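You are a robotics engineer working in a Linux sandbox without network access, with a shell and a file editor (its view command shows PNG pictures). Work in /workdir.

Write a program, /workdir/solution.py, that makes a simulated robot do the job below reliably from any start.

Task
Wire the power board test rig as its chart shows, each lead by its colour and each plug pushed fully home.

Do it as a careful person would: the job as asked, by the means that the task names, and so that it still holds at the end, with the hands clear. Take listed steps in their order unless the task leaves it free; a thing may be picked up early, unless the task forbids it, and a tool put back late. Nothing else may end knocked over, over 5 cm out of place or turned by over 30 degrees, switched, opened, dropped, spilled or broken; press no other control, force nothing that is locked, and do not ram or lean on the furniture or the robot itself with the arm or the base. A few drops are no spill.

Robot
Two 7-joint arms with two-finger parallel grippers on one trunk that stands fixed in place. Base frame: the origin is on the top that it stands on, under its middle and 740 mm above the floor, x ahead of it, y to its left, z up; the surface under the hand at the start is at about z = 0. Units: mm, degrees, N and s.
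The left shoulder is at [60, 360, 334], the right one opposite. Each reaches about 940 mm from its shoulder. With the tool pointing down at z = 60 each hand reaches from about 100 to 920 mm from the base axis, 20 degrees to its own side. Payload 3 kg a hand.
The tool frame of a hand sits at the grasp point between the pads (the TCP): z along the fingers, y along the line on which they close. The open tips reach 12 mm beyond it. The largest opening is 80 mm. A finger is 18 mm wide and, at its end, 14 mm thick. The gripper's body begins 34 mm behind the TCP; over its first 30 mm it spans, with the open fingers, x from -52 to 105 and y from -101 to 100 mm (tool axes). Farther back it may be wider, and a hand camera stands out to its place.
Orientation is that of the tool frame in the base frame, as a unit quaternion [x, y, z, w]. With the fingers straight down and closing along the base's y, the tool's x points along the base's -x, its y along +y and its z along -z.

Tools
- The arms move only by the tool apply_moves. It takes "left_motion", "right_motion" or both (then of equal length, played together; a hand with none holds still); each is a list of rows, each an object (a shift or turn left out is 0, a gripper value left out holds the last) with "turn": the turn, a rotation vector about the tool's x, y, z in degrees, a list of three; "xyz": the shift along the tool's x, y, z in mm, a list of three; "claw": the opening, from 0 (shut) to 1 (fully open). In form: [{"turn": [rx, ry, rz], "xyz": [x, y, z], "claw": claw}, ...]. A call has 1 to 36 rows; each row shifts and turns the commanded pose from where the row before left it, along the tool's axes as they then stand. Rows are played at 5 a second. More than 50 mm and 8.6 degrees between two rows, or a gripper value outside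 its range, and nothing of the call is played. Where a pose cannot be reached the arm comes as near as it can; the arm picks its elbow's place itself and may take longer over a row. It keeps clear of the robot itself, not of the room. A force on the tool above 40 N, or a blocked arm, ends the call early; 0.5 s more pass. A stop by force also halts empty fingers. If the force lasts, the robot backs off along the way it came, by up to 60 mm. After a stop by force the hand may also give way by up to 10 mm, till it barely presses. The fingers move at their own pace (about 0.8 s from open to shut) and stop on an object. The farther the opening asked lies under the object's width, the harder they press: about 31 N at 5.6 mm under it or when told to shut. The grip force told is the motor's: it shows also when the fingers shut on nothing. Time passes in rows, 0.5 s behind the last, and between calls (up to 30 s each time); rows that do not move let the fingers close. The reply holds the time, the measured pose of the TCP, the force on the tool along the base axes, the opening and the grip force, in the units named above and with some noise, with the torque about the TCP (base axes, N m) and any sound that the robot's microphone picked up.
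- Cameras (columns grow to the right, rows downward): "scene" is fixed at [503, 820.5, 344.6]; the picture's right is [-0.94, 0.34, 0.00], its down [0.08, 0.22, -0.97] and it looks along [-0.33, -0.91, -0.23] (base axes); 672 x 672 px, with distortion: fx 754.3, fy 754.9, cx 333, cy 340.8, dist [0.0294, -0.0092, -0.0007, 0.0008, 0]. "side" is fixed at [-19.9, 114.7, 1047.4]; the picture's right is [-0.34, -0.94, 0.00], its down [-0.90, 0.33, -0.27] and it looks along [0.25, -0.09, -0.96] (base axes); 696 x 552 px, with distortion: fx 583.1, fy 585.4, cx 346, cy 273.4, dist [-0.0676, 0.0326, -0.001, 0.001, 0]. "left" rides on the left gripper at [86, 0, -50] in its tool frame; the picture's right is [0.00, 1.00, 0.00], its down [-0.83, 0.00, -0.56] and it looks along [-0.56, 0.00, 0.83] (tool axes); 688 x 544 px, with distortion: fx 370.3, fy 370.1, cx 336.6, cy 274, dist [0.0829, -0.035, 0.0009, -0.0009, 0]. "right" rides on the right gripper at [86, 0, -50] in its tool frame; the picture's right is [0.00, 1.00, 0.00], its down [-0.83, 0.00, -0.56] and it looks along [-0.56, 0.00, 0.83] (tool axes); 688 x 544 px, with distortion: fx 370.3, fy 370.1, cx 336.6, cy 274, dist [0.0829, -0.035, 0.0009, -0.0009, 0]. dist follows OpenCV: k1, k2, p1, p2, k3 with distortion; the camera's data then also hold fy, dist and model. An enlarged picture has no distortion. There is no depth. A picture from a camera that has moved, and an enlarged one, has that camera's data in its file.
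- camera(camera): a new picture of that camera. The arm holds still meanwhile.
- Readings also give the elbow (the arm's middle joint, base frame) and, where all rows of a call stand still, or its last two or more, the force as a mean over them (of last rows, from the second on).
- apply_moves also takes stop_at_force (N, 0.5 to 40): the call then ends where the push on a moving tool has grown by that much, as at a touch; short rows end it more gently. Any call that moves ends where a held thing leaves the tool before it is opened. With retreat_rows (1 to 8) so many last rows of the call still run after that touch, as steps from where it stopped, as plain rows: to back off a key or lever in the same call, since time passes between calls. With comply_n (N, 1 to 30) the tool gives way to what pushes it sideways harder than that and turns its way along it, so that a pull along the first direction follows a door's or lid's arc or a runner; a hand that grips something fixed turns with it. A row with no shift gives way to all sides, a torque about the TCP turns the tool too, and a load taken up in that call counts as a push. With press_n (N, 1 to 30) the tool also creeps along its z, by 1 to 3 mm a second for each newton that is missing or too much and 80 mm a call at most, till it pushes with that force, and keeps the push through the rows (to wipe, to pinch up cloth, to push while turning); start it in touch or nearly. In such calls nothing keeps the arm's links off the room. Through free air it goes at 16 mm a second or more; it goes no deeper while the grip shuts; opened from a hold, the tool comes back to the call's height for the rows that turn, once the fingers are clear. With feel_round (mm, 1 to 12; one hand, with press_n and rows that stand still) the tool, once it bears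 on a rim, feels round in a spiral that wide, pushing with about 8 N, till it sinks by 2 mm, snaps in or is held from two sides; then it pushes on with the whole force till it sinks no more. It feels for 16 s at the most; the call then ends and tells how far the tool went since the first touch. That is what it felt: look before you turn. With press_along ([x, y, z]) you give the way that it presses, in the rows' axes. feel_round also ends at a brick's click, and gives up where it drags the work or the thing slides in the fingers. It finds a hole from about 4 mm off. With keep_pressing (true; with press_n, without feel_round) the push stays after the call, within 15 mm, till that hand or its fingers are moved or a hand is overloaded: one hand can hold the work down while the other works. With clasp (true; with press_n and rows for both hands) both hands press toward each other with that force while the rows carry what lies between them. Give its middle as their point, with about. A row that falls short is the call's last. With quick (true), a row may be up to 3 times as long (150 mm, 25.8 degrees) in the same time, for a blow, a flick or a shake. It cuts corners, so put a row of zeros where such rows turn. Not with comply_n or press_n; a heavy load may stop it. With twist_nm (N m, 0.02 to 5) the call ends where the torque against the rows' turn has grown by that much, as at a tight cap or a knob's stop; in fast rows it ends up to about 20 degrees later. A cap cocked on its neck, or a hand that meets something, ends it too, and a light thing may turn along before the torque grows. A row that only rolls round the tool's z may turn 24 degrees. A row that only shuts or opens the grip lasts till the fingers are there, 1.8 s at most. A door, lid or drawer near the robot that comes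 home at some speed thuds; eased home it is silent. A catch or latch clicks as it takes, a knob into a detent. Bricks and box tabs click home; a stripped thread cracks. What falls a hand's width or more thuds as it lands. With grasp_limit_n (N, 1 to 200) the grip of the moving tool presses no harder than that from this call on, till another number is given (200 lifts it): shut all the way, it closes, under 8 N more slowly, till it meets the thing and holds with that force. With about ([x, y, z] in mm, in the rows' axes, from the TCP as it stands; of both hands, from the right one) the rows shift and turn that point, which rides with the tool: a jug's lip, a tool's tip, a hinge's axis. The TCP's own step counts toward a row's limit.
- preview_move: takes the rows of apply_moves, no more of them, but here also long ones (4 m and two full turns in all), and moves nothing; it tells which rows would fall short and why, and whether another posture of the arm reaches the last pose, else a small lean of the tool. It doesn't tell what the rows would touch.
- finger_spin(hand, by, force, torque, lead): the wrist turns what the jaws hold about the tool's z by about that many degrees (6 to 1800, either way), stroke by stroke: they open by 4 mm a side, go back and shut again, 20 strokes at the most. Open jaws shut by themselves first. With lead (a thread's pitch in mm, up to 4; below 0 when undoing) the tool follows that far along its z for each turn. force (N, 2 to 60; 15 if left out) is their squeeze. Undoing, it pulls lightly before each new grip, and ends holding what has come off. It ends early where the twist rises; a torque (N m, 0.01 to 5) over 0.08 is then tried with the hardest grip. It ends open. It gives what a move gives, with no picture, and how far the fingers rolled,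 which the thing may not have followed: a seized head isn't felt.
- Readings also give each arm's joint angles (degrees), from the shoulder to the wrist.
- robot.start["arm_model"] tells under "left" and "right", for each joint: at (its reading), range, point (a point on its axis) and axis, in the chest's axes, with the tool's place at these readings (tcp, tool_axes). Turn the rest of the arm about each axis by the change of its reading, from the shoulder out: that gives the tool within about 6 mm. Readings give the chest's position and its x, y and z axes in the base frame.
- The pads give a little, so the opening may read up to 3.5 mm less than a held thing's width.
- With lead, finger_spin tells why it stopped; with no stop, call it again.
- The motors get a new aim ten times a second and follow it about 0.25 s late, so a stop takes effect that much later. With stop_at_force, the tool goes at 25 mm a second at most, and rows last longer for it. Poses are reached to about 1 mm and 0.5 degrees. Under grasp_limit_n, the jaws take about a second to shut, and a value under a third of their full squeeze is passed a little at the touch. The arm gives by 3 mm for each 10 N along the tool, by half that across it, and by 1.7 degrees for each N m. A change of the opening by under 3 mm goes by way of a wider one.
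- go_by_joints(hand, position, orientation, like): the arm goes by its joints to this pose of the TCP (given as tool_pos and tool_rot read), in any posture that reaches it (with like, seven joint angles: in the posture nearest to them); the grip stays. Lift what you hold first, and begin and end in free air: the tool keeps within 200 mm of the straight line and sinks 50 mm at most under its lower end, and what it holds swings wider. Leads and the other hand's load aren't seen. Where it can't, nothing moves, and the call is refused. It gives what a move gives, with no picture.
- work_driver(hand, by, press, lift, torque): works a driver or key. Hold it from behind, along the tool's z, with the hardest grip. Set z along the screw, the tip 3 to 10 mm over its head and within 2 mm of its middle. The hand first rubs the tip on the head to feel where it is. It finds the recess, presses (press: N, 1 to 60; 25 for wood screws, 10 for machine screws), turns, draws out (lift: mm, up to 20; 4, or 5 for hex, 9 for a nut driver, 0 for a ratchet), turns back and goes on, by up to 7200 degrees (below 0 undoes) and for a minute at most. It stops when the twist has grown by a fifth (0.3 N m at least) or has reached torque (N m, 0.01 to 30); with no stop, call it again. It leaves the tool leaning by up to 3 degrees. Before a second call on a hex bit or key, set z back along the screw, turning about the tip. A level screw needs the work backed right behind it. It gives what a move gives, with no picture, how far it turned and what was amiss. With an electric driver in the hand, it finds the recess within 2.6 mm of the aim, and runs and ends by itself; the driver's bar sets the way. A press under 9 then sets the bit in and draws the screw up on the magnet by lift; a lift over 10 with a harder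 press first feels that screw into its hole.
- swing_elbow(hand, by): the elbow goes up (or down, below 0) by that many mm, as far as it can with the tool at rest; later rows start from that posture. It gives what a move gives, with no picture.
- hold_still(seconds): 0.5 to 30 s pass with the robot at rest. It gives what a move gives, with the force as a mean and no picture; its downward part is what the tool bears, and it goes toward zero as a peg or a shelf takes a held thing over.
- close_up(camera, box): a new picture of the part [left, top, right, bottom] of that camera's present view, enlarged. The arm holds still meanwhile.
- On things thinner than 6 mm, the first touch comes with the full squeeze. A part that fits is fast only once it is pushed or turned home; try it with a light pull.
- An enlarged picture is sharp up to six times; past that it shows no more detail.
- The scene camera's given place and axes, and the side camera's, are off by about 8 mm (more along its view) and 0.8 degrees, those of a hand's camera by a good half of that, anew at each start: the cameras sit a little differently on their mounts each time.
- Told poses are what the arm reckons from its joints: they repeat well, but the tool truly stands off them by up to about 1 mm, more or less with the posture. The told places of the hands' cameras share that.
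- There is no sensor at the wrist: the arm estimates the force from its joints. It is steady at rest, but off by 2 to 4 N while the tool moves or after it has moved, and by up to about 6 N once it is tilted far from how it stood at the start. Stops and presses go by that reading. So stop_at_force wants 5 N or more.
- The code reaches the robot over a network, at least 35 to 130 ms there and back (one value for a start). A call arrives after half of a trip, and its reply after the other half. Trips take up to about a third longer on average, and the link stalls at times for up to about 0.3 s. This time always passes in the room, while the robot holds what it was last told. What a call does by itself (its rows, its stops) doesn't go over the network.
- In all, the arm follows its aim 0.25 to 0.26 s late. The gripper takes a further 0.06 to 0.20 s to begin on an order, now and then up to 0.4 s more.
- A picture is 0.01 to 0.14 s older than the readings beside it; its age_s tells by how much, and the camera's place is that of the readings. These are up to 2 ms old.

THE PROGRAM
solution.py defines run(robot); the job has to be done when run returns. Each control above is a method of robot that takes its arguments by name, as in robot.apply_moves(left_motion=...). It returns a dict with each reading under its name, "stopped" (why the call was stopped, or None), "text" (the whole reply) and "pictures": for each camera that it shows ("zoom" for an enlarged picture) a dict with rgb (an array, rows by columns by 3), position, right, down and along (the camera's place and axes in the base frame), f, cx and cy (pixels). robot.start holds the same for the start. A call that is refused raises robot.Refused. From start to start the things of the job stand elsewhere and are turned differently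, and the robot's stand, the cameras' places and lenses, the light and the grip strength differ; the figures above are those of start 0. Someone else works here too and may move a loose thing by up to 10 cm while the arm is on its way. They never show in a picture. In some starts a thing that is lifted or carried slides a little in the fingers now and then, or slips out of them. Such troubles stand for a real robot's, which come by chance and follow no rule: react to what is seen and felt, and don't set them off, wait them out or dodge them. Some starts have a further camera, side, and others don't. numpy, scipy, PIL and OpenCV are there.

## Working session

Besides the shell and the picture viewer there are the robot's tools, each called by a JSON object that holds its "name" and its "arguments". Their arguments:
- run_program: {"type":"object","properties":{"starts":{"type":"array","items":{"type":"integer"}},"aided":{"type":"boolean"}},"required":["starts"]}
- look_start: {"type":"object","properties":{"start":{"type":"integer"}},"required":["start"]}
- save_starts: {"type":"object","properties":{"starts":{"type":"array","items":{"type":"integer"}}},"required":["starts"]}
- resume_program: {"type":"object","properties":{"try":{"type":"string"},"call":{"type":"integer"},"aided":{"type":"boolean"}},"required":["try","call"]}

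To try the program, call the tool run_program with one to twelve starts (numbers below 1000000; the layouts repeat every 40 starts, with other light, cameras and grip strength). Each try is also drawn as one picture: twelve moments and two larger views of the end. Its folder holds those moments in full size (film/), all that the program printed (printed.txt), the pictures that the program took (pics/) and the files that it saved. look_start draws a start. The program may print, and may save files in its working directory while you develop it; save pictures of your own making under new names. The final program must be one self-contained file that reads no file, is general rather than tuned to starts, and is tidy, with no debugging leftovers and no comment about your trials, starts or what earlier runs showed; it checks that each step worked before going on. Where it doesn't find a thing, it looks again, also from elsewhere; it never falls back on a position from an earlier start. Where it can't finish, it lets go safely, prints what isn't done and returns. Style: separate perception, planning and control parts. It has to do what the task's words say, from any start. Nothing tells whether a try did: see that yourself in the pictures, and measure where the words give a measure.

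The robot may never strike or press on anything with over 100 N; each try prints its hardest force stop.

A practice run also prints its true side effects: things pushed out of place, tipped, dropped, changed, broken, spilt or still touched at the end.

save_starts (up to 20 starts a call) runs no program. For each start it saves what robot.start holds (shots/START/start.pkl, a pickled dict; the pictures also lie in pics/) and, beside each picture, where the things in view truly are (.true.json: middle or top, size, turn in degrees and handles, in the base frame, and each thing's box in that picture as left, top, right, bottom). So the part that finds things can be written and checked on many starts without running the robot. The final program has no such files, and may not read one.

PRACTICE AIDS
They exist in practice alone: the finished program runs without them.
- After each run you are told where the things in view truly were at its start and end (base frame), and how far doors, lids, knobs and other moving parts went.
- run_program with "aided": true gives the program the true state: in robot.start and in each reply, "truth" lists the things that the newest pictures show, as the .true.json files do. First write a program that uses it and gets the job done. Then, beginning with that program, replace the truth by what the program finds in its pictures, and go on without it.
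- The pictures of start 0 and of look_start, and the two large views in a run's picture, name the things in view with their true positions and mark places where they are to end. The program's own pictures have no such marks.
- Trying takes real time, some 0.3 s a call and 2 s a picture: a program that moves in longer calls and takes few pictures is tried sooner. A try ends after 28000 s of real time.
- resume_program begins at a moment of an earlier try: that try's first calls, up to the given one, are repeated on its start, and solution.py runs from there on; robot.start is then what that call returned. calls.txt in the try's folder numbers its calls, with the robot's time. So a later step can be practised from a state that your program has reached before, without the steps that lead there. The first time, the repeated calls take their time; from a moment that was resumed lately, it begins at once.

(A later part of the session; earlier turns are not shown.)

```bash
cd /workdir; cat src/p_job.py; cat src/e_leads.py
```

```text
# ======================================================================================
# The job
# ======================================================================================

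MOST_ROUNDS = 60
RIG_VIEWS = [(135, -20, 380), (180, -40, 410), (225, -20, 380), (180, -15, 450),        # heading, lean, distance
             (150, -30, 450), (210, -30, 450), (180, -28, 330), (165, -8, 400), (195, -8, 400)]
TABLE_VIEWS = [(150, 180, -35), (-180, 180, -35)]                                       # y, heading, lean
FURTHER_VIEWS = [(0, 180, -48), (280, 200, -30), (-300, 160, -30), (100, 100, -20), (-100, 260, -20)]
SOCKET_VIEWS = [(0, 10), (70, 3), (-70, 3), (0, -4)]                                    # change of y, lean


class Job:
    def __init__(self, robot):
        self.link = Link(robot)
        self.room = Room({name: Arm(name, robot.start) for name in HANDS})
        self.hands = {name: Hand(self.link, self.room, name) for name in HANDS}
        self.progress = None

    # ---- Looking ----

    @staticmethod
    def park(hand):
        key = key_at([490, 330 * HANDS[hand.name], 540], 180, 0)
        if np.linalg.norm(hand.position - key[:3]) > 5:
            hand.travel_to(key)

    def make_room_for(self, hand):
        self.park(self.hands[other_hand(hand.name)])

    @staticmethod
    def look_from(hand, key):
        hand.travel_to(key)
        return hand.look()

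    def find_rig(self, hand):
        """The middle of the row of sockets."""
        for y, lean in ((0, -15), (80, -25), (-80, -25), (0, -35)):
            view = attempt(self.look_from, hand, viewpoint(np.array([330, y, PANEL_Z]), 180, lean, 450))
            rings = find_rings(view) if view else []
            if len(rings) >= SOCKET_COUNT - 2:
                self.room.place_rig(rings)
                return rings.mean(0)
        raise Setback("the row of sockets is not to be seen")

    def measure_rig(self, hand, middle):
        """Finds the sockets, and how the hand's camera is off, from as many views as it takes."""
        views = []
        for slant in RIG_VIEWS:
            views += filter(None, [attempt(self.look_from, hand, viewpoint(middle, *slant))])
            found = len(views) >= 4 and calibrate(views)
            if found:
                hand.mount, hand.sockets = found
                return
        raise Setback("the sockets cannot be measured")

    def read_wiring(self, hand):
        for offset in ((50, 0, 338), (20, 0, 310), (70, 60, 370), (70, -60, 370)):
            view = attempt(self.look_from, hand, key_at(hand.sockets.mean(0) + offset, 180, 0))
            wiring = view and read_chart(view, hand.sockets)
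            if wiring:
                return wiring
        raise Setback("the chart cannot be read")

    def get_ready(self):
        left, right = self.hands["left"], self.hands["right"]
        for hand in (left, right):
            hand.open_to(NARROW + 3)
            raised = shifted(hand.key, max(0, 400 - hand.position[2]) * UP)
            hand.follow(raised, key_at([470, raised[1], 480], *raised[3:]), length=48)
        self.park(right)
        middle = self.find_rig(left)
        self.measure_rig(left, middle)
        self.park(left)
        self.measure_rig(right, middle)
        self.progress = Progress((left.sockets + right.sockets) / 2, self.read_wiring(right))
        self.room.place_rig(self.progress.sockets)

    def look_over_table(self, hand, viewings):
        grid = level_grid((-70, self.room.front_x - 2), (-470, 450), PLUG_RADIUS, MAP_STEP)
        views = [attempt(self.look_from, hand, viewpoint(np.array([self.room.front_x - 90, y, 0]), heading, lean, 380))
                 for y, heading, lean in sorted(viewings, key=lambda viewing: viewing[0] * HANDS[hand.name])]
        self.park(hand)
        return [Sight(view, grid, self.room.solid_distance) for view in views if view]

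    def choose(self):
        """Surveys the table, from more places if need be; gives the next errand."""
        hand = min(self.hands.values(), key=lambda hand: hand.position[2])
        self.make_room_for(hand)
        sights, errand = [], None
        for viewings in (TABLE_VIEWS, FURTHER_VIEWS):
            sights += self.look_over_table(hand, viewings)
            errand = sights and Chooser(self.room, self.progress, Survey(sights)).next_errand()
            if errand and errand.merit > FAIR_MERIT:
                break
        if not errand:
            raise Setback("no loose plug can be got at")
        return errand

    def hand_for(self, k):
        """The hand that gets at a socket more freely, which is that of the far side."""
        return self.hands["right" if self.progress.sockets[k][1] > 0 else "left"]

    def inspect(self, k):
        """Notes how proud the plug in a socket stands, or that there is none."""
        hand, findings = self.hand_for(k), []
        socket = hand.sockets[k]
        self.make_room_for(hand)
        for aside, lean in SOCKET_VIEWS:
            target = np.array([socket[0], socket[1].clip(-150, 150) + aside, socket[2]])
            view = attempt(self.look_from, hand, viewpoint(target, 180, lean, 350))
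            if view:
                findings.append(plug_gap(hand.look_enlarged(view.project(socket)), socket))
                if findings[-1][1] > 0.85:
                    break
        if not findings:
            raise Setback("the socket cannot be looked at")
        gap = max(findings, key=lambda finding: finding[1])[0]
        if gap is None:
            self.set_seated(k, False)
        else:
            self.progress.gaps[k] = gap

    # ---- Doing ----

    def set_seated(self, k, seated):
        self.progress.set_seated(k, seated)
        self.room.plugged = self.progress.sockets[list(self.progress.seated)]

    def use(self, hand, skill, *arguments):
        """Lets a hand do something among the leads, and takes it clear of them whatever came of that."""
        self.make_room_for(hand)
        outcome = attempt(skill, hand, *arguments)
        attempt(withdraw, hand)
        return outcome

    def carry_out(self, errand):
        skill = {"plug": plug_in, "unplug": unplug, "rake": rake, "drag": drag, "fetch": drag}[errand.kind]
        self.progress.note(errand)
        if self.use(self.hands[errand.plan.hand], skill, errand):
            self.set_seated(errand.socket, True)

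    def push(self, k):
        hand, pushes = self.hand_for(k), self.progress.pushes[k]
        self.progress.pushes[k] += 1
        self.use(hand, push_again, hand.sockets[k], self.progress.gaps.pop(k), pushes)

    def check_plugs(self):
        """Looks at the plugs that are in doubt, and pushes those that stand proud, till none does.

        All are in doubt once one was heard to come out; and at the end, since work on one may have tugged another.
        """
        while True:
            if self.link.heard_pop or len(self.progress.seated) == SOCKET_COUNT:
                self.progress.gaps.clear()
            self.link.heard_pop = False
            for k in self.progress.in_doubt():
                attempt(self.inspect, k)
            if not self.progress.to_push():
                return
            for k in self.progress.to_push():
                attempt(self.push, k)

    def next_round(self):
        """Does the next errand and checks on the plugs; tells whether there was an errand to do."""
        errand = len(self.progress.seated) < SOCKET_COUNT and attempt(self.choose)
        if errand:
            attempt(self.carry_out, errand)
        if not errand or errand.kind in ("fetch", "unplug"):
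            self.progress.gaps.clear()
            for k in self.progress.used:
                self.set_seated(k, True)
        self.check_plugs()
        return bool(errand)

    def work(self):
        idle_rounds = 0
        for _ in range(MOST_ROUNDS):
            idle_rounds = 0 if self.next_round() else idle_rounds + 1
            if len(self.progress.gaps) == SOCKET_COUNT or idle_rounds == 3:
                return

    def finish(self):
        for hand in sorted(self.hands.values(), key=lambda hand: hand.position[2]):
            attempt(self.park, hand)
        print(self.progress.report() if self.progress else "Not done: no lead is plugged in.")


def run(robot):
    job = Job(robot)
    for _ in range(2):
        attempt(job.get_ready)
        if job.progress:
            job.work()
            break
    job.finish()


# ---- Leads ---------------------------------------------------------------------------

MAP_STEP = 1.25


@dataclass
class Plug:
    """A plug's pose: the middle of its barrel's front face, and the way its pin points."""
    front: np.ndarray
    direction: np.ndarray

    def point(self, back):
        return self.front - np.asarray(back)[..., None] * self.direction

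    def in_frame(self, position, axes):
        return Plug((self.front - position) @ axes, self.direction @ axes)


class Sight:
    """What a view shows of the leads, in the picture and on a level grid.

    solid tells for points how far they are from the things that can hide the table.
    """

    def __init__(self, view, grid, solid):
        self.view, self.grid = view, grid
        coarse = grid[::3, ::3]
        clear = view.shows(coarse) & ~view.behind_fingers(coarse)
        for share in np.array([0, 15, 36, 60, 85, 110, 150, 200, 250, 300]) / (view.position[2] - grid[0, 0, 2]):
            if share < 0.9:
                clear &= solid(coarse + share * (view.position - coarse)) > 1
        self.clear = np.kron(clear, np.ones((3, 3), bool))[:grid.shape[0], :grid.shape[1]]
        neutral = np.median(view.sample(coarse)[clear] if clear.any() else view.image.reshape(-1, 3), 0)
        distance = np.linalg.norm(view.position - grid.mean((0, 1)))
        self.shares = colour_shares(view.image, neutral, 30 * view.focal[0] / min(distance, 1.2 * view.position[2]))
        self.maps = {colour: self.sample(colour, grid) * self.clear for colour in COLOURS}
        self.darkness = -np.log(view.image.mean(-1) + 5)

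    def sample(self, colour, points):
        return self.view.sample(points, np.ascontiguousarray(self.shares[..., COLOURS.index(colour)]))


def patch_means(flat, cells, headings, along, across):
    """For each cell and heading, a map's mean over a patch: a range along the heading, and one on both sides of it."""
    ahead, aside = np.meshgrid(np.arange(along[0], along[1] + 0.1, 2.5), np.arange(across[0], across[1] + 0.1, 1.5))
    offsets = np.concatenate([ahead + 1j * aside, ahead - 1j * aside]).ravel() / MAP_STEP
    offsets = np.exp(1j * np.radians(headings))[..., None] * offsets
    padded = np.pad(flat, 50)
    steps = np.round(offsets.real).astype(int) * padded.shape[1] + np.round(offsets.imag).astype(int)
    return padded.ravel()[((cells + 50) @ (padded.shape[1], 1))[:, None, None] + steps].mean(-1)


def spaced(places, scores, least, spacing):
    """Indices of the places that score over least, the best first and none within spacing of a better one."""
    chosen = []
    for index in np.argsort(-scores)[:np.sum(scores > least)]:
        if not chosen or np.linalg.norm(places[chosen] - places[index], axis=1).min() > spacing:
            chosen.append(index)
    return chosen


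def spot_plugs(sights, colour):
    """Whatever looks like a plug of that colour lying on the sights' grids, the likeliest first."""
    pattern = [((-12.5, 12.5), (1, 4), 1), ((-15, 15), (8.5, 11.5), -1), ((17, 32), (1, 4), -0.8), ((-27, -17), (1, 1), 0.3)]
    headings = np.arange(0, 360, 10)
    places, scores = [], []
    for sight in sights:
        flat = sight.maps[colour]
        cells = np.argwhere(cv2.blur(flat, (7, 7)) > 0.55)[::2]
        places.append(sight.grid[tuple(cells.T)])
        scores.append(sum(weight * patch_means(flat, cells, headings, *patch) for *patch, weight in pattern))
    places, scores = np.concatenate(places), np.concatenate(scores)
    directions = compass(headings[scores.argmax(1)])
    return [Plug(places[k] + BARREL_LENGTH / 2 * directions[k], directions[k])
            for k in spaced(places, scores.max(1), 0.75, 32)]


def outline_contrast(sight, colour, plug, gap):
    """How well the outline of a barrel in that pose lies on an edge of that colour, from 0 to 1."""
    ray = unit(plug.point(BARREL_LENGTH / 2) - sight.view.position)
    side = unit(np.cross(plug.direction, ray))
    far = np.cross(side, plug.direction) * -np.sign(plug.direction @ ray)
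    ahead = unit(plug.direction - ray * (plug.direction @ ray))
    stations = plug.point(np.linspace(2, 25, 12))
    angles = np.radians([-55, -45, -35, 35, 45, 55])[:, None]
    rim = plug.front + PLUG_RADIUS * (np.cos(angles) * far + np.sin(angles) * side)
    edge = np.concatenate([stations + PLUG_RADIUS * side, stations - PLUG_RADIUS * side, rim])
    outward = np.repeat([side, -side, ahead], [len(stations), len(stations), len(rim)], 0)
    points = edge + np.linspace(-gap, gap, 6)[:, None, None] * outward
    shares = sight.sample(colour, points)
    steps = shares[:3] - shares[3:]
    if colour == "black":                       # a shadow passes for black too, but it has no sharp edge
        darkness = sight.view.sample(points, sight.darkness)
        steps = shares[:3].mean(0) * np.tanh(3 * (darkness[:3] - darkness[3:]).mean(0))
    return np.mean(steps)


def fit_plug(sights, colour, guess):
    """The pose near guess that best fits sights from several places, and how well it fits in the first one.

    A plug is taken to lie flat on the table unless it fits clearly better raised or tilted.
    """
    def posed(change):
        x, y, swing, rise, tilt = np.append(change, (0, 0))[:5]
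        direction = compass(bearing(guess.direction) + 3 * swing) * np.cos(tilt / 20) + UP * np.sin(tilt / 20)
        return Plug(middle + (x, y, 0) + rise * towards / towards[2] + direction * BARREL_LENGTH / 2, direction)

    def misfit(change, gap):
        plug = posed(change)
        sunk = max(0.0, PLUG_RADIUS - plug.point([0, BARREL_LENGTH])[:, 2].min())
        return 0.1 * sunk - np.mean([outline_contrast(sight, colour, plug, gap) for sight in sights])

    def refined(change):
        for gap in (4.0, 2.0, 1.0):
            simplex = change + gap / 2 * np.vstack([np.zeros(len(change)), np.eye(len(change))])
            options = {"initial_simplex": simplex, "xatol": 0.05, "fatol": 1e-3}
            change = minimize(misfit, change, (gap,), "Nelder-Mead", options=options).x
        return change

    middle = np.append(guess.point(BARREL_LENGTH / 2)[:2], PLUG_RADIUS)
    towards = sights[0].view.position - middle
    flat = refined(np.zeros(3))
    free = refined(min((np.array([0, 0, 0, rise, 0.0]) for rise in range(0, 50, 4)), key=lambda start: misfit(start, 5.0)))
    plug = posed(free if misfit(free, 1.5) < misfit(flat, 1.5) - 0.12 else flat)
    return plug, outline_contrast(sights[0], colour, plug, 2.0)


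@dataclass
class Rod:
    """A short, straight piece of a lead: a part of its cable, or a barrel."""
    middle: np.ndarray
    heading: float
    radius: float


def barrel_of(plug):
    return Rod(plug.point(14), bearing(plug.direction), PLUG_RADIUS)


def fit_rod(sights, colour, guess):
    """The rod near guess, at any height, on which the sights agree; and how clearly they show it."""
    aside, height, swing = (values.ravel() for values in np.meshgrid(
        np.arange(-18.0, 19), np.arange(guess.radius, 55, 2.5), np.arange(-24, 25, 8)))
    across = compass(guess.heading + 90)
    middles = guess.middle * (1, 1, 0) + aside[:, None] * across + height[:, None] * UP
    line = middles[:, None] + np.linspace(-10, 10, 7)[:, None] * compass(guess.heading + swing)[:, None]

    def share(sight, offset):
        return np.mean([sight.sample(colour, line + side * offset * across) for side in (-1, 1)], (0, 2))

    clearness = np.min([share(sight, guess.radius - 1.2) - share(sight, guess.radius + 2.5) for sight in sights], 0)
    best = np.argmax(clearness - (np.abs(aside) + height) / 400)
    return Rod(middles[best], guess.heading + swing[best], guess.radius), clearness[best]


class Survey:
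    """Where the leads lie, from sights that share a grid."""

    def __init__(self, sights):
        self.grid = sights[0].grid
        nearness = [sight.clear / np.linalg.norm(self.grid - sight.view.position, axis=-1) for sight in sights]
        best = np.argmax(nearness, 0)
        self.maps = {colour: np.choose(best, [sight.maps[colour] for sight in sights]) for colour in COLOURS}
        self.plugs = {colour: spot_plugs(sights, colour) for colour in COLOURS}

    def cells(self, points):
        cells = np.round((points - self.grid[0, 0])[..., :2] / MAP_STEP).astype(int)
        return np.clip(cells, 0, np.array(self.grid.shape[:2]) - 1)

    def hindrance(self, colour, places, headings):
        """How much other leads are in the way of fingers that take hold at places: 0 is not at all, 1 is badly."""
        others = np.max([flat for other, flat in self.maps.items() if other != colour], 0)
        cells, headings = self.cells(np.reshape(places, (-1, 3))), np.reshape(headings, (-1, 1))
        between, under = (patch_means(others, cells, headings, (-10, 10), across)[:, 0] for across in ((0, 8), (9, 22)))
        return (5 * between + 2.5 * under).reshape(np.shape(places)[:-1])

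    def trail(self, colour, plug, bridge):
        """The part of a colour's map that hangs together with a plug, over gaps of up to bridge mm."""
        shown = self.maps[colour] > 0.45
        parts = ndimage.label(ndimage.distance_transform_edt(~shown) <= bridge / 2 / MAP_STEP, np.ones((3, 3)))[0]
        return shown & (parts == parts[tuple(self.cells(plug.point(BARREL_LENGTH / 2)))])

    def lies_on_top(self, colour, plugs):
        """Whether the cable shows unbroken from one plug to the other, so that no lead lies across it."""
        return bool(self.trail(colour, plugs[0], 0)[tuple(self.cells(plugs[1].point(BARREL_LENGTH / 2)))])

    def curl(self, colour, plug, anchor):
        """How far the cable curls round a plug, anticlockwise, from the way it leaves to the anchor that it runs to."""
        middle, leaves = plug.point(BARREL_LENGTH / 2), bearing(-plug.direction)
        offsets = self.grid[self.trail(colour, plug, 16)] - middle
        angles = wrapped(bearing(offsets[np.linalg.norm(offsets, axis=1) > 25]) - leaves)
        curl = wrapped(bearing(anchor - middle) - leaves)
        short_way, long_way = (len(np.unique(angles[side * curl * angles > 30 * abs(curl)] // 15)) for side in (1, -1))
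        return curl - 360 * np.sign(curl) * (abs(curl) > 75 and long_way > short_way + 1)

    def cable_holds(self, colour, shown):
        """The places, in a part of a colour's map, where the cable runs straight and alone."""
        flat, cells, headings = self.maps[colour], np.argwhere(shown), np.arange(0, 180, 10)
        scores = (patch_means(flat, cells, headings, (-10, 10), (0.5, 0.5))
                  - patch_means(flat, cells, headings, (-10, 10), (4.5, 6))
                  - 2 * patch_means(flat, cells, headings, (-10, 10), (7.5, 20)))
        places = self.grid[tuple(cells.T)]
        return [Rod(np.append(places[k, :2], CABLE_RADIUS), headings[scores[k].argmax()], CABLE_RADIUS)
                for k in spaced(places, scores.max(1), 0.45, 18)]


# ---- A plug in its socket ------------------------------------------------------------

def collar_brightness(view, middle):
    """How bright the metal collar round a socket's hole shows, as a share of white. A plug hides it."""
    rim = middle + np.arange(2.0, 4.1, 0.5)[:, None, None] * circle_directions(24)
    return np.percentile(view.sample(rim).min(-1).max(0), 25) / np.percentile(view.image.max(-1), 90)


def plug_gap(view, socket):
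    """How far a plug stands proud of its socket in an enlarged, slanting view, or None if there is no plug.

    Also gives how clearly the view shows this, from 0 to 1.
    """
    image = np.log(cv2.GaussianBlur(view.image, (0, 0), 1.0) + 12)

    def edge(points, across):
        steps = view.sample(points + across, image) - view.sample(points - across, image)
        return np.tanh(2 * np.linalg.norm(steps, axis=-1)).mean(-1)

    def arcs(first, last):
        """Directions from the socket's axis, by their angle to either side of the camera."""
        return compass(bearing(view.position - socket) + np.outer(np.linspace(first, last, 15), (1, -1)).ravel())

    ring, foot, flanks, shoulders = arcs(4, 120), arcs(2, 65), arcs(90, 90), arcs(105, 140)
    middles = socket + level_grid((-5, 5.1), (-5, 5.1), 0, 0.2).reshape(-1, 1, 3)
    ring_edges = edge(middles + RING_RADIUS * ring, 0.35 * ring)
    middle, radius = middles[None, ring_edges.argmax()], PLUG_RADIUS - 0.2
    barrel = edge(middle + np.linspace(12, 26, len(flanks))[:, None] * UP + radius * flanks, flanks)[0]
    presence = barrel - collar_brightness(view, middle) - 0.2
    clearness = min(ring_edges.max(), 0.7 + abs(presence))
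    if presence < 0:
        return None, clearness
    gaps = np.arange(-0.6, PIN_LENGTH, 0.2)
    fronts = middle + gaps[:, None, None] * UP
    fits = (edge(fronts + radius * foot, 0.5 * UP) - gaps / 100
            + 0.7 * edge(fronts + (BARREL_LENGTH - 1.6) * UP + radius * shoulders, 0.5 * UP))
    return gaps[fits.argmax()], clearness
```

```bash
cd /workdir; cat src/b_view.py src/c_sockets.py src/d_things.py; cat dev.py; cat ov.sh lx.sh lg.sh sv.py
```

```text
# ======================================================================================
# Perception
# ======================================================================================

class View:
    """A picture with its camera's pose, corrected by the calibration of that camera's mount."""

    def __init__(self, picture, mount=np.zeros(6)):
        self.image = np.asarray(picture["rgb"], np.float32)
        self.focal = np.array([picture["f"], picture.get("fy", picture["f"])], float)
        self.centre = np.array([picture["cx"], picture["cy"]], float)
        self.dist = np.asarray(picture.get("dist", np.zeros(5)), float)
        self.told_position = np.asarray(picture["position"], float)
        self.told_axes = Rotation.from_matrix(
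            np.column_stack([picture["right"], picture["down"], picture["along"]])).as_matrix()
        self.set_mount(mount)

    def set_mount(self, mount):
        """mount: the camera's shift (mm) and turn (degrees) from its told pose, in its own axes."""
        self.position = self.told_position + self.told_axes @ mount[:3]
        self.axes = self.told_axes @ Rotation.from_rotvec(np.radians(mount[3:])).as_matrix()

    def project(self, points):
        """Pixels of points; those behind the camera fall far outside the picture."""
        local = (np.asarray(points, float) - self.position) @ self.axes
        depth = np.maximum(local[..., 2], 1e-3)
        x, y = local[..., 0] / depth, local[..., 1] / depth
        k1, k2, p1, p2, k3 = self.dist
        r2 = np.minimum(x * x + y * y, 2.0)
        gain = 1 + r2 * (k1 + r2 * (k2 + r2 * k3))
        u = x * gain + 2 * p1 * x * y + p2 * (r2 + 2 * x * x)
        v = y * gain + p1 * (r2 + 2 * y * y) + 2 * p2 * x * y
        return np.clip(np.stack([u, v], -1) * self.focal + self.centre, -2e4, 2e4)

    def rays(self, pixels):
        pixels = np.asarray(pixels, float)
        matrix = np.array([[self.focal[0], 0, self.centre[0]], [0, self.focal[1], self.centre[1]], [0, 0, 1]])
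        flat = cv2.undistortPoints(pixels.reshape(-1, 1, 2), matrix, self.dist).reshape(pixels.shape)
        return unit(np.concatenate([flat, np.ones_like(flat[..., :1])], -1) @ self.axes.T)

    def on_level(self, pixels, z):
        rays = self.rays(pixels)
        return self.position + rays * (z - self.position[2]) / rays[..., 2:]

    def shows(self, points, border=2):
        pixels = self.project(points)
        size = np.array(self.image.shape[1::-1]) - 1
        return np.all((pixels >= border) & (pixels <= size - border), -1)

    def sample(self, points, image=None):
        """The picture, or an image made from it, at a two-dimensional array of points."""
        pixels = self.project(points).astype(np.float32)
        return cv2.remap(self.image if image is None else image, pixels[..., 0], pixels[..., 1], cv2.INTER_LINEAR,
                         borderMode=cv2.BORDER_REPLICATE)

    def behind_fingers(self, points):
        """Which points the hand's own fingers hide, when these are no more than a third open."""
        corners = np.array([(x, side * y, z) for x in (-13, 13) for side in (-1, 1) for y, z in ((29, 15), (42, -25))])
        pixels = self.project(self.told_position + (corners - CAMERA_AT) @ CAMERA_AXES @ self.told_axes.T)
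        mask = np.zeros(self.image.shape[:2], np.float32)
        cv2.fillConvexPoly(mask, cv2.convexHull(pixels.astype(np.int32)), 1.0)
        return self.sample(points, mask) > 0


def level_grid(x_range, y_range, z, step):
    x, y = np.meshgrid(np.arange(*x_range, step), np.arange(*y_range, step), indexing="ij")
    return np.stack([x, y, np.full_like(x, z)], -1)


def circle_directions(count):
    angles = np.arange(count) * 2 * np.pi / count
    return np.stack([np.cos(angles), np.sin(angles), np.zeros(count)], -1)


def peaks(score, spacing, least):
    """Indices of the local maxima over least, the best first."""
    found = np.argwhere((score == ndimage.maximum_filter(score, spacing)) & (score > least))
    return found[np.argsort(-score[tuple(found.T)])]

# ---- Sockets -------------------------------------------------------------------------

def disc_contrast(flat, radius, gap):
    """How clearly a disc of that radius (pixels) stands out all round, at each pixel."""
    steps = []
    for direction in circle_directions(12)[:, :2]:
        inner, outer = (np.roll(flat, -np.round(direction * r).astype(int), (0, 1))
                        for r in (radius - gap, radius + gap))
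        steps.append(outer - inner)
    steps = np.array(steps)
    return np.sort(np.sum(steps * unit(steps.mean(0)), -1), 0)[1]


def fit_ring(view, guess):
    """The point near guess round which a ring's rim is the same all the way; and how nearly so, from 0 to 1."""
    directions, radii = circle_directions(36), np.arange(RING_RADIUS - 3, RING_RADIUS + 3.1, 0.5)
    middle = np.array(guess, float)
    for _ in range(6):
        colours = view.sample(middle + directions[:, None] * radii[:, None])
        profile = np.median(colours, 0)
        slope, unlike = np.gradient(profile, radii, axis=0), np.mean((colours - profile) ** 2, (1, 2))
        weights = 1 / np.hypot(1, unlike / (2 * np.median(unlike) + 1e-6))
        outward = -np.sum((colours - profile) * slope, (1, 2)) / (np.sum(slope ** 2) + 1e-6)
        middle[:2] += np.linalg.lstsq(directions[:, :2] * weights[:, None], outward * weights, rcond=None)[0].clip(-2, 2)
    contrast = np.var(profile, 0).mean()
    return middle, contrast / (contrast + unlike.mean() + 1e-6)


def find_rings(view):
    """The middles of the free sockets that a view shows."""
    grid = level_grid((220.0, 480.0), (-480.0, 480.0), PANEL_Z, 0.8)
    flat = np.sqrt(cv2.GaussianBlur(view.sample(grid), (0, 0), 1.0))
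    score = disc_contrast(flat, RING_RADIUS / 0.8, 2.4) * view.shows(grid, 12)
    fits = [fit_ring(view, grid[tuple(index)]) for index in peaks(score, 15, 0.35)[:30]]
    rings = np.reshape([middle for middle, roundness in fits if roundness > 0.8], (-1, 3))
    return rings[largest_row(rings)]


def largest_row(points):
    """Which points lie on the fullest straight row that runs across in front of the robot."""
    best = np.zeros(len(points), bool)
    for point in points:
        for slope in np.linspace(-0.2, 0.2, 21):
            near = np.abs(points[:, 0] - point[0] - slope * (points[:, 1] - point[1])) < 6
            if near.sum() > best.sum():
                best = near
    return best & (best.sum() > 2)


def group_sightings(views):
    """For each socket, from left to right, its (view, pixel) in the views that show it."""
    groups = []
    for view in views:
        rings = find_rings(view)
        for ring in rings:
            near = [g for g in groups if np.linalg.norm(np.mean(g["places"], 0) - ring) < 17]
            if not near:
                groups.append({"places": [], "seen": []})
                near = groups[-1:]
            near[0]["places"].append(ring)
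            near[0]["seen"].append((view, view.project(ring)))
    groups = [g for g in groups if len(g["seen"]) >= 2]
    groups.sort(key=lambda g: -g["places"][0][1])
    return [g["seen"] for g in groups]


def calibrate(views):
    """The camera's mount and the sockets' places that best explain the views, or None if a socket is missing.

    What the views leave open is settled by a small mount error and by a row that is level and faces the robot.
    """
    sightings = group_sightings(views)
    if len(sightings) != SOCKET_COUNT:
        return None

    def misfit(unknowns):
        mount, sockets = unknowns[:6], unknowns[6:].reshape(-1, 3)
        for view in views:
            view.set_mount(mount)
        errors = [view.project(socket) - pixel for socket, seen in zip(sockets, sightings) for view, pixel in seen]
        return np.concatenate([*errors, (sockets[:, 2] - PANEL_Z) * 0.6, (sockets[:, 0] - sockets[:, 0].mean()) * 0.5,
                               mount * (0.06, 0.06, 0.03, 0.6, 0.6, 0.6)])

    guess = [np.mean([view.on_level(pixel, PANEL_Z) for view, pixel in seen], 0) for seen in sightings]
    fit = least_squares(misfit, np.concatenate([np.zeros(6), *guess]), loss="soft_l1", f_scale=0.4)
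    if np.median(np.abs(misfit(fit.x))) > 0.6:
        return None
    return fit.x[:6], fit.x[6:].reshape(-1, 3)


# ---- Colours and the chart -----------------------------------------------------------

# The leads' colours, as multiples of a neutral grey in the same light.
TINTS = {"red": (1.12, 0.34, 0.31), "yellow": (1.33, 1.10, 0.28), "green": (0.39, 0.74, 0.43),
         "blue": (0.34, 0.53, 1.00)}
COLOURS = [*TINTS, "black"]


def chroma(tint):
    level = np.mean(tint, -1, keepdims=True)
    return (tint - level) / (level + 0.1)


def colour_shares(image, neutral, width):
    """How far each pixel has each of COLOURS, from 0 to 1. Black is what is dark and under width pixels wide."""
    tint = cv2.GaussianBlur(image, (0, 0), 0.7) / np.asarray(neutral, np.float32)
    typical = chroma(np.array(list(TINTS.values()), np.float32))
    along = chroma(tint) @ unit(typical).T.astype(np.float32)
    shares = np.clip(along / np.linalg.norm(typical, axis=1) * 1.4 - 0.2, 0, 1) * (along == along.max(-1, keepdims=True))
    level = tint.mean(-1)
    size = 2 * int(width / 2) + 1
    ground = cv2.blur(cv2.morphologyEx(level, cv2.MORPH_CLOSE, np.ones((size, size), np.uint8)), (size, size))
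    black = np.clip((0.65 - level / ground) / 0.22, 0, 1) * np.clip(1 - 2 * shares.max(-1), 0, 1)
    return np.dstack([shares, black]).astype(np.float32)


def read_chart(view, sockets):
    """For each colour, the two sockets that the chart joins with it; None if the chart can't be read.

    The chart draws the sockets in the rig's own order, and a line drops from each of them.
    """
    across, height = np.meshgrid(np.arange(380.0, -380.0, -1) + sockets[:, 1].mean(), np.arange(20.0, 220.0))
    sheet = view.sample(np.stack([sockets[:, 0].mean() + 140 + 0.31 * height, across, height], -1))
    paper = np.percentile(sheet[:80, 280:-280].reshape(-1, 3), 70, axis=0)
    shares = colour_shares(sheet, 0.8 * paper, 16)
    votes = Counter()
    for row in np.where(shares.max(-1) > 0.4, shares.argmax(-1), -1):
        runs = [(colour, len(list(run))) for colour, run in groupby(row) if colour >= 0]
        lines = tuple(colour for colour, width in runs if 3 <= width <= 10)
        if sorted(lines) == sorted(2 * list(range(len(COLOURS)))):
            votes[lines] += 1
    if not votes or max(votes.values()) < 5:
        return None
    lines = np.array(max(votes, key=votes.get))
    return {colour: np.flatnonzero(lines == k).tolist() for k, colour in enumerate(COLOURS)}

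# ---- development only
import builtins, pickle, time as _time, os, traceback
np.set_printoptions(precision=1, suppress=True, linewidth=200)
_log=open('log.txt','a')
def print(*a): _log.write(' '.join(str(v) for v in a)+'\n'); _log.flush()
_G=globals(); _J=[]
def wrap(owner,name):
    def deco(f):
        old=getattr(owner,name) if owner else _G[name]
        new=lambda *a,**k: f(old,*a,**k)
        if owner: setattr(owner,name,new)
        else: _G[name]=new
    return deco
@wrap(Arm,'__init__')
def _(old,self,name,st):
    old(self,name,st if 'arm_model' in st else pickle.load(open('/workdir/shots/0/start.pkl','rb')))
@wrap(Link,'call')
def _(old,self,control,**k):
    self.n=getattr(self,'n',0)+1
    o=old(self,control,**k)
    h=k.get('hand') or k.get('camera') or ('left' if 'left_motion' in k else 'right')
    if control in('camera','close_up'):
        pickle.dump({a:b for a,b in o.items() if a in('pictures','truth')},open('p%d.pkl'%self.n,'wb'))
        print('  #%d'%self.n,control,h); return o
    ex={a:b for a,b in k.items() if a in('stop_at_force','press_n','feel_round','grasp_limit_n')}
    print('  #%d'%self.n,control[:5],h[0],len(k.get(h+'_motion',[])),ex or '',o[h+'_tool_pos'],'q',np.round(o[h+'_joint angles']).astype(int),'F',o[h+'_ft_force'],'w',o[h+'_opening'],o.get('heard',''),(o['stopped'] or '')[:90],'t',o['clock'])
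    if o.get('heard') and 'snap' not in str(o['heard']): print('HEARD',self.n,o['heard'])
    if o['stopped'] and 'stop_at_force' not in k and 'press_n' not in k: print('STOP',self.n,o['stopped'][:100])
    return o
@wrap(None,'attempt')
def _(old,step,*a):
    try: return step(*a)
    except Setback as e:
        tb=[f.name for f in traceback.extract_tb(e.__traceback__) if f.name not in('_','<lambda>','next_round','carry_out','follow')]
        print('SETBACK',_J[0].link.n,'>'.join(tb),e)
def true_plugs(o,c):
    T=o.get('truth',[]); T=T if isinstance(T,list) else T['things']
    return [t for t in T if t['name']==c+' banana plug']
@wrap(None,'fit_plug')
def _(old,sights,colour,guess):
    plug,q=old(sights,colour,guess); T=true_plugs(_J[0].link.readings,colour); e=''
    if T:
        t=min(T,key=lambda t:np.linalg.norm(t['centre']-plug.point(7))); e=plug.point(7)-t['centre'],round(float((bearing(plug.direction)-t['yaw'])%180-90),1),t['tilt']
    print('fit',plug.front,plug.direction*100,'%.2f'%q,e); return plug,q
@wrap(None,'fit_rod')
def _(old,sights,colour,guess):
    r,q=old(sights,colour,guess); print('rod',r.middle,int(r.heading),r.middle-guess.middle,'%.2f'%q); return r,q
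@wrap(None,'touch_wall')
def _(old,hand,held,wall):
    h=old(hand,held,wall); print('slid %.1f'%((h.front-held.front)@held.direction)); return h
@wrap(None,'find_hole')
def _(old,hand,held,socket):
    seated=seated_key(held,socket,hand.key[3]); r='fail'
    try: old(hand,held,socket); r='ok'
    finally: print('insert',hand.position-seated[:3],r)
@wrap(None,'push_home')
def _(old,hand,socket):
    old(hand,socket); print('push',hand.position-socket-28*UP)
@wrap(None,'plug_gap')
def _(old,view,socket):
    r=old(view,socket); pickle.dump((vars(view),socket),open('c%d.pkl'%_J[0].link.n,'wb')); print('gap',_J[0].link.n,socket[1].round(),r[0] if r[0] is None else '%.1f'%r[0],'%.2f'%r[1],[t['centre'][2] for t in _J[0].link.readings.get('truth',[]) if 'banana' in t['name'] and np.linalg.norm(t['centre'][:2]-socket[:2])<7]); return r
@wrap(Hand,'has_room')
def _(old,self,*route):
    r=old(self,*route)
    if not r: print('noroom',route[1].round(),self.room.resting[self.name].round())
    return r
def dev_errand(e):
    return e and f"{e.kind} {e.plan.hand} m {e.merit:.2f}/{e.plan.merit:.2f} plug {e.plug.front[:2].round()} s {e.socket} at {e.plan.approach[-1].round()} to {e.plan.onward[-1].round()}"
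@wrap(Chooser,'errand_for')
def _(old,self,colour):
    e=old(self,colour); print(colour,'urg %.2f'%self.urgency(colour),[(p.front[:2].round().tolist(),int(bearing(p.direction))) for p in self.loose[colour]],dev_errand(e)); return e
@wrap(Job,'carry_out')
def _(old,self,errand):
    print('DO',self.link.n,errand.colour,dev_errand(errand)); return old(self,errand)
@wrap(Job,'next_round')
def _(old,job):
    st={k:v for k,v in vars(job).items() if k not in('link','room','hands')}
    st['_hands']={h:{k:v for k,v in vars(hand).items() if k not in('link','room','arm')} for h,hand in job.hands.items()}
    st['_room']={k:v for k,v in vars(job.room).items() if k not in('arms',)}
    st['progress']=vars(job.progress)
    pickle.dump(st,open('state%d.pkl'%job.link.n,'wb')); print('CHECKPOINT',job.link.n,sorted(job.progress.seated),'t',job.link.readings['clock'],'cpu %.0f'%_time.process_time())
    return old(job)
@wrap(Job,'get_ready')
def _(old,job):
    _J.append(job)
    if not RESUME: return old(job)
    run,n=RESUME
    st=pickle.load(open(f'/workdir/runs/{run}/state{n}.pkl','rb')); job.link.n=n
    for h,v in st.pop('_hands').items(): vars(job.hands[h]).update(v)
    vars(job.room).update({k:v for k,v in st.pop('_room').items() if k!='resting'}); job.progress=Progress(None,None); vars(job.progress).update(st.pop('progress')); vars(job).update(st)
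    for h in job.hands.values():
        if h.position[2]<235: withdraw(h)
@wrap(None,'run')
def _(old,robot):
    try: old(robot)
    except Exception: print(traceback.format_exc()); builtins.print('EXC',traceback.format_exc().splitlines()[-1])
#!/bin/bash
# ov.sh RUN: errands and setbacks, compactly
grep '^DO\|^SETBACK\|^HEARD\|^STOP\|^gap\|^Not\|^The rig' /workdir/runs/$1/log.txt | grep -v '^gap [0-9]* [-0-9.]* \(-0\|0\)\.[0-9] ' | sed 's/  */ /g; s/\.\([] ,]\)/\1/g; s/\[ /[/g; s/stopped in row.*//; s/stopped (.*//; s/ s None//; s/SETBACK/  !/; s/^DO //; s/ m \([-0-9.]*\)\/[-0-9.]*/ \1/; s/ plug \[/ [/' | cut -c1-${2:-120}
#!/bin/bash
# lx.sh RUN from to
awk -v a=$2 -v b=$3 '/^  #/{n=substr($1,2)+0} n>=a&&n<=b' /workdir/runs/$1/log.txt | grep -v '^[a-z]* urg' | sed "s/q \[[^]]*\]//; s/  */ /g; s/'stop_at_force': /sf/; s/stopped in row/STOP/; s/(\(left\|right\) hand).*//; s/ t [0-9.]*$//; s/ apply//" | cut -c1-150
#!/bin/bash
grep -v '^  #' /workdir/runs/$1/log.txt | grep -v '^\(red\|blue\|green\|yellow\|black\) urg' | sed 's/np.float[0-9]*//g; s/array//g; s/  */ /g; s/\.\([] ,]\)/\1/g; s/stopped in row.*//; s/Rod(middle=//g; s/heading=//g; s/radius=//g; s/\(\.[0-9][0-9]\)[0-9]*/\1/g' | cut -c1-${2:-170}
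"offline: redo the choice made after a checkpoint:  sv.py RUN CHECKPOINT [v]"
from load import *
import re
def pk(f): return pickle.load(open(f,'rb'))
def dev_errand(e):
    return e and f"{e.kind} {e.plan.hand} m {e.merit:.2f}/{e.plan.merit:.2f} plug {e.plug.front[:2].round()} s {e.socket} at {e.plan.approach[-1].round()} to {e.plan.onward[-1].round()}"
def checkpoints(d): return [int(l.split()[1]) for l in open(f'runs/{d}/log.txt') if l.startswith('CHECKPOINT')]
def chooser(d,n):
    S=pk(f'runs/{d}/state{n}.pkl'); room=parked_room(); vars(room).update({k:v for k,v in S['_room'].items() if k!='resting'})
    pr=Progress(None,None); vars(pr).update(S['progress']); cams=[]; on=False
    for l in open(f'runs/{d}/log.txt'):
        if l.startswith('CHECKPOINT'): on=int(l.split()[1])==n
        if l.startswith('DO'): on=False
        m=re.match(r'  #(\d+) camera (left|right)',l)
        if m and on: cams.append((int(m[1]),m[2]))
    V=[View(pk(f'runs/{d}/p{k}.pkl')['pictures'][h],S['_hands'][h]['mount']) for k,h in cams]
    grid=level_grid((-70,room.front_x-2),(-470,450),PLUG_RADIUS,MAP_STEP)
    sights=[Sight(v,grid,room.solid_distance) for v in V]
    return Chooser(room,pr,Survey(sights)),sights
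def topview(sights):
    g=level_grid((0,440),(-430,430),PLUG_RADIUS,MAP_STEP)
    w=[s.view.shows(g)*~s.view.behind_fingers(g)/np.linalg.norm(g-s.view.position,axis=-1)+1e-9/np.linalg.norm(g-s.view.position,axis=-1) for s in sights]
    return np.choose(np.argmax(w,0)[...,None],[s.view.sample(g) for s in sights]).astype(np.uint8)[::-1,::-1]
if __name__=='__main__':
    from mont import mont
    d=sys.argv[1]; ims=[]; C=checkpoints(d); names=[]
    for n in map(int,sys.argv[2:]):
        n=max(c for c in C if c<=n); ch,sights=chooser(d,n); ims.append(topview(sights)); names.append(n)
        c=max(ch.loose,key=ch.urgency)
        print(n,c,*['(%d,%d,%d comfort %.2f hind %.2f)'%(*p.front[:2],bearing(p.direction),comfort(ch.room,p,ch.progress.tether(c)),ch.survey.hindrance(c,p.point(GRASP_BACK),bearing(p.direction))) for p in ch.loose[c]],'tether %.0f'%ch.progress.tether(c).reach)
        print('    P',dev_errand(ch.plugging(c))); print('    N',dev_errand(ch.next_errand()))
    mont(ims,2,'v/a.png',labels=names)
```

```bash
cd /workdir; ./ov.sh 039_start4 130; ls runs/039_start4 | head -30; grep CHECKPOINT runs/039_start4/log.txt | cut -c1-80
```

```text
43 black plug right 0.96 [225 202] s 1 at [217 180 13 -110 0] to [238 138 71 -180 -10]
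84 black plug left 0.96 [241 -204] s 5 at [245 -181 13 80 0] to [238 -93 71 180 -10]
125 green plug left 0.88 [241 67] s 7 at [237 45 13 -100 0] to [238 -169 71 -180 -10]
  ! 143 plug_in>carry the left hand was 
159 blue drag left 0.38 [196 -327] at [179 -175 12 100 0] to [204 -32 18 100 0]
181 yellow drag left 0.80 [106 -147] at [114 -100 12 270 0] to [165 -119 18 270 0]
207 yellow plug right 0.68 [145 160] s 3 at [145 138 13 -90 0] to [238 16 71 -180 -10]
248 green rake left 0.35 [246 68] at [264 55 13 180 0] to [241 55 13 180 0]
270 green drag right 0.49 [228 69] at [224 53 14 45 -15] to [169 148 20 45 -15]
296 yellow plug left 0.49 [175 -164] s 4 at [179 -141 13 80 0] to [238 -55 71 180 -10]
  ! 306 plug_in>pick_up>take_hold the fingers came down on something
316 green plug right 0.50 [174 167] s 7 at [167 147 15 -110 -10] to [240 -169 72 -180 -20]
  ! 347 look_from>travel_to the left arm has no safe posture at [156 -150 259 180 10]
358 yellow drag left 0.39 [160 -178] at [169 -167 12 50 0] to [209 -98 18 50 0]
  ! 368 drag>take_hold the fingers came down on something
378 blue plug right 0.90 [160 129] s 6 at [156 108 15 -100 -10] to [240 -131 72 -180 -20]
421 yellow plug left 0.71 [164 -179] s 4 at [179 -162 13 50 0] to [238 -55 71 180 -10]
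466 blue plug left 0.69 [201 -219] s 8 at [205 -196 13 80 0] to [238 -240 71 180 -10]
507 red drag right 0.33 [46 109] at [50 97 14 65 15] to [186 146 20 65 15]
535 red plug left 0.39 [82 -143] s 2 at [90 -123 15 70 -10] to [240 60 72 180 -20]
583 red plug right 0.94 [201 202] s 0 at [197 180 13 -100 0] to [238 182 71 -180 -10]
644 green unplug left -0.10 [308 -169] s 7 at [308 -169 70 180 -6] to [179 -90 50 180 -6]
HEARD 649 pop
gap 713 -169.0 None 0.96 []
744 green rake left -0.58 [270 1] at [275 -13 15 180 10] to [230 -13 15 180 10]
  ! 752 rake>roomy_grasp the left hand has too little room there
782 green rake right -1.14 [270 -1] at [275 -15 15 180 10] to [230 -15 15 180 10]
  ! 794 rake the fingers came down on something
  ! 805 look_from>travel_to>travel>call>call go_by_joints was refused: it found no way there; nothing moved
820 green rake left -1.25 [270 5] at [275 -9 15 180 10] to [230 -9 15 180 10]
863 green rake right -0.83 [258 9] at [270 -5 16 180 20] to [247 -5 16 180 20]
  ! 888 look_from>travel_to>travel>call>call go_by_joints was refused: it found no way there; nothing moved
  ! 903 choose no loose plug can be got at
  ! 903 look_from>travel_to the right arm has no safe posture at [158 150 259 180 10]
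  ! 903 look_from>travel_to the right arm has no safe posture at [186 220 276 180 3]
  ! 907 look_from>travel_to the right arm has no safe posture at [158 138 259 180 10]
  ! 907 look_from>travel_to the right arm has no safe posture at [186 208 276 180 3]
gap 941 -169.0 None 0.77 []
gap 945 -169.0 9.0 0.81 []
  ! 945 look_from>travel_to the left arm has no safe posture at [184 -220 275 180 3]
gap 949 -169.0 None 0.90 []
  ! 981 choose no loose plug can be got at
  ! 981 look_from>travel_to the right arm has no safe posture at [158 150 259 180 10]
  ! 981 look_from>travel_to the right arm has no safe posture at [186 220 276 180 3]
  ! 989 look_from>travel_to the right arm has no safe posture at [158 138 259 180 10]
  ! 989 look_from>travel_to the right arm has no safe posture at [186 208 276 180 3]
gap 1024 -169.0 None 0.78 []
gap 1028 -169.0 8.8 0.83 []
  ! 1028 look_from>travel_to the left arm has no safe posture at [184 -220 275 180 3]
gap 1032 -169.0 None 0.89 []
  ! 1043 look_from>travel_to the left arm has no safe posture at [219 -307 293 160 -30]
  ! 1059 choose no loose plug can be got at
  ! 1059 look_from>travel_to the right arm has no safe posture at [158 150 259 180 10]
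  ! 1059 look_from>travel_to the right arm has no safe posture at [186 220 276 180 3]
  ! 1063 look_from>travel_to the right arm has no safe posture at [158 138 259 180 10]
  ! 1063 look_from>travel_to the right arm has no safe posture at [186 208 276 180 3]
gap 1098 -169.0 None 0.77 []
gap 1102 -169.0 8.8 0.86 []
  ! 1112 push_again>push_home>make_sure_of_hold the fingers stand 0.0 mm apart, which is not what they should hold
gap 1118 -169.0 None 0.76 []
gap 1122 -169.0 8.8 0.84 []
  ! 1122 look_from>travel_to the left arm has no safe posture at [184 -220 275 180 3]
gap 1126 -169.0 None 0.90 []
Not done: the green plug of socket 8 from the left is not in; the green plug of socket 10 from the left is not in.
c1001.pkl
c1008.pkl
c1012.pkl
c1016.pkl
c1020.pkl
c1024.pkl
c1028.pkl
c1032.pkl
c1036.pkl
c1063.pkl
c1067.pkl
c1071.pkl
c1075.pkl
c1082.pkl
c1086.pkl
c1090.pkl
c1094.pkl
c1098.pkl
c1102.pkl
c1106.pkl
c1118.pkl
c1122.pkl
c1126.pkl
c118.pkl
c241.pkl
c351.pkl
c414.pkl
c455.pkl
c459.pkl
c500.pkl
CHECKPOINT 36 [] t 42.7 cpu 5
CHECKPOINT 77 [1] t 129.7 cpu 7
CHECKPOINT 118 [1, 5] t 213.1 cpu 9
CHECKPOINT 151 [1, 5] t 303.7 cpu 12
CHECKPOINT 173 [1, 5] t 357.2 cpu 14
CHECKPOINT 197 [1, 5] t 411.9 cpu 16
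CHECKPOINT 241 [1, 3, 5] t 505.6 cpu 18
CHECKPOINT 263 [1, 3, 5] t 553.0 cpu 22
CHECKPOINT 287 [1, 3, 5] t 609.7 cpu 25
CHECKPOINT 308 [1, 3, 5] t 657.6 cpu 26
CHECKPOINT 351 [1, 3, 5, 7] t 764.6 cpu 32
CHECKPOINT 370 [1, 3, 5, 7] t 807.7 cpu 33
CHECKPOINT 414 [1, 3, 5, 6, 7] t 913.4 cpu 39
CHECKPOINT 459 [1, 3, 4, 5, 6, 7] t 1001.4 cpu 42
CHECKPOINT 500 [1, 3, 4, 5, 6, 7, 8] t 1087.9 cpu 44
CHECKPOINT 524 [1, 3, 4, 5, 6, 7, 8] t 1145.8 cpu 46
CHECKPOINT 576 [1, 2, 3, 4, 5, 6, 7, 8] t 1255.1 cpu 50
CHECKPOINT 617 [0, 1, 2, 3, 4, 5, 6, 7, 8] t 1345.1 cpu 53
CHECKPOINT 717 [0, 1, 2, 3, 4, 5, 6, 8] t 1492.9 cpu 59
CHECKPOINT 754 [0, 1, 2, 3, 4, 5, 6, 8] t 1554.8 cpu 62
CHECKPOINT 796 [0, 1, 2, 3, 4, 5, 6, 8] t 1629.6 cpu 64
CHECKPOINT 835 [0, 1, 2, 3, 4, 5, 6, 8] t 1696.9 cpu 67
CHECKPOINT 879 [0, 1, 2, 3, 4, 5, 6, 8] t 1770.7 cpu 70
CHECKPOINT 953 [0, 1, 2, 3, 4, 5, 6, 8] t 1840.5 cpu 73
CHECKPOINT 1036 [0, 1, 2, 3, 4, 5, 6, 8] t 1920.7 cpu 77
```

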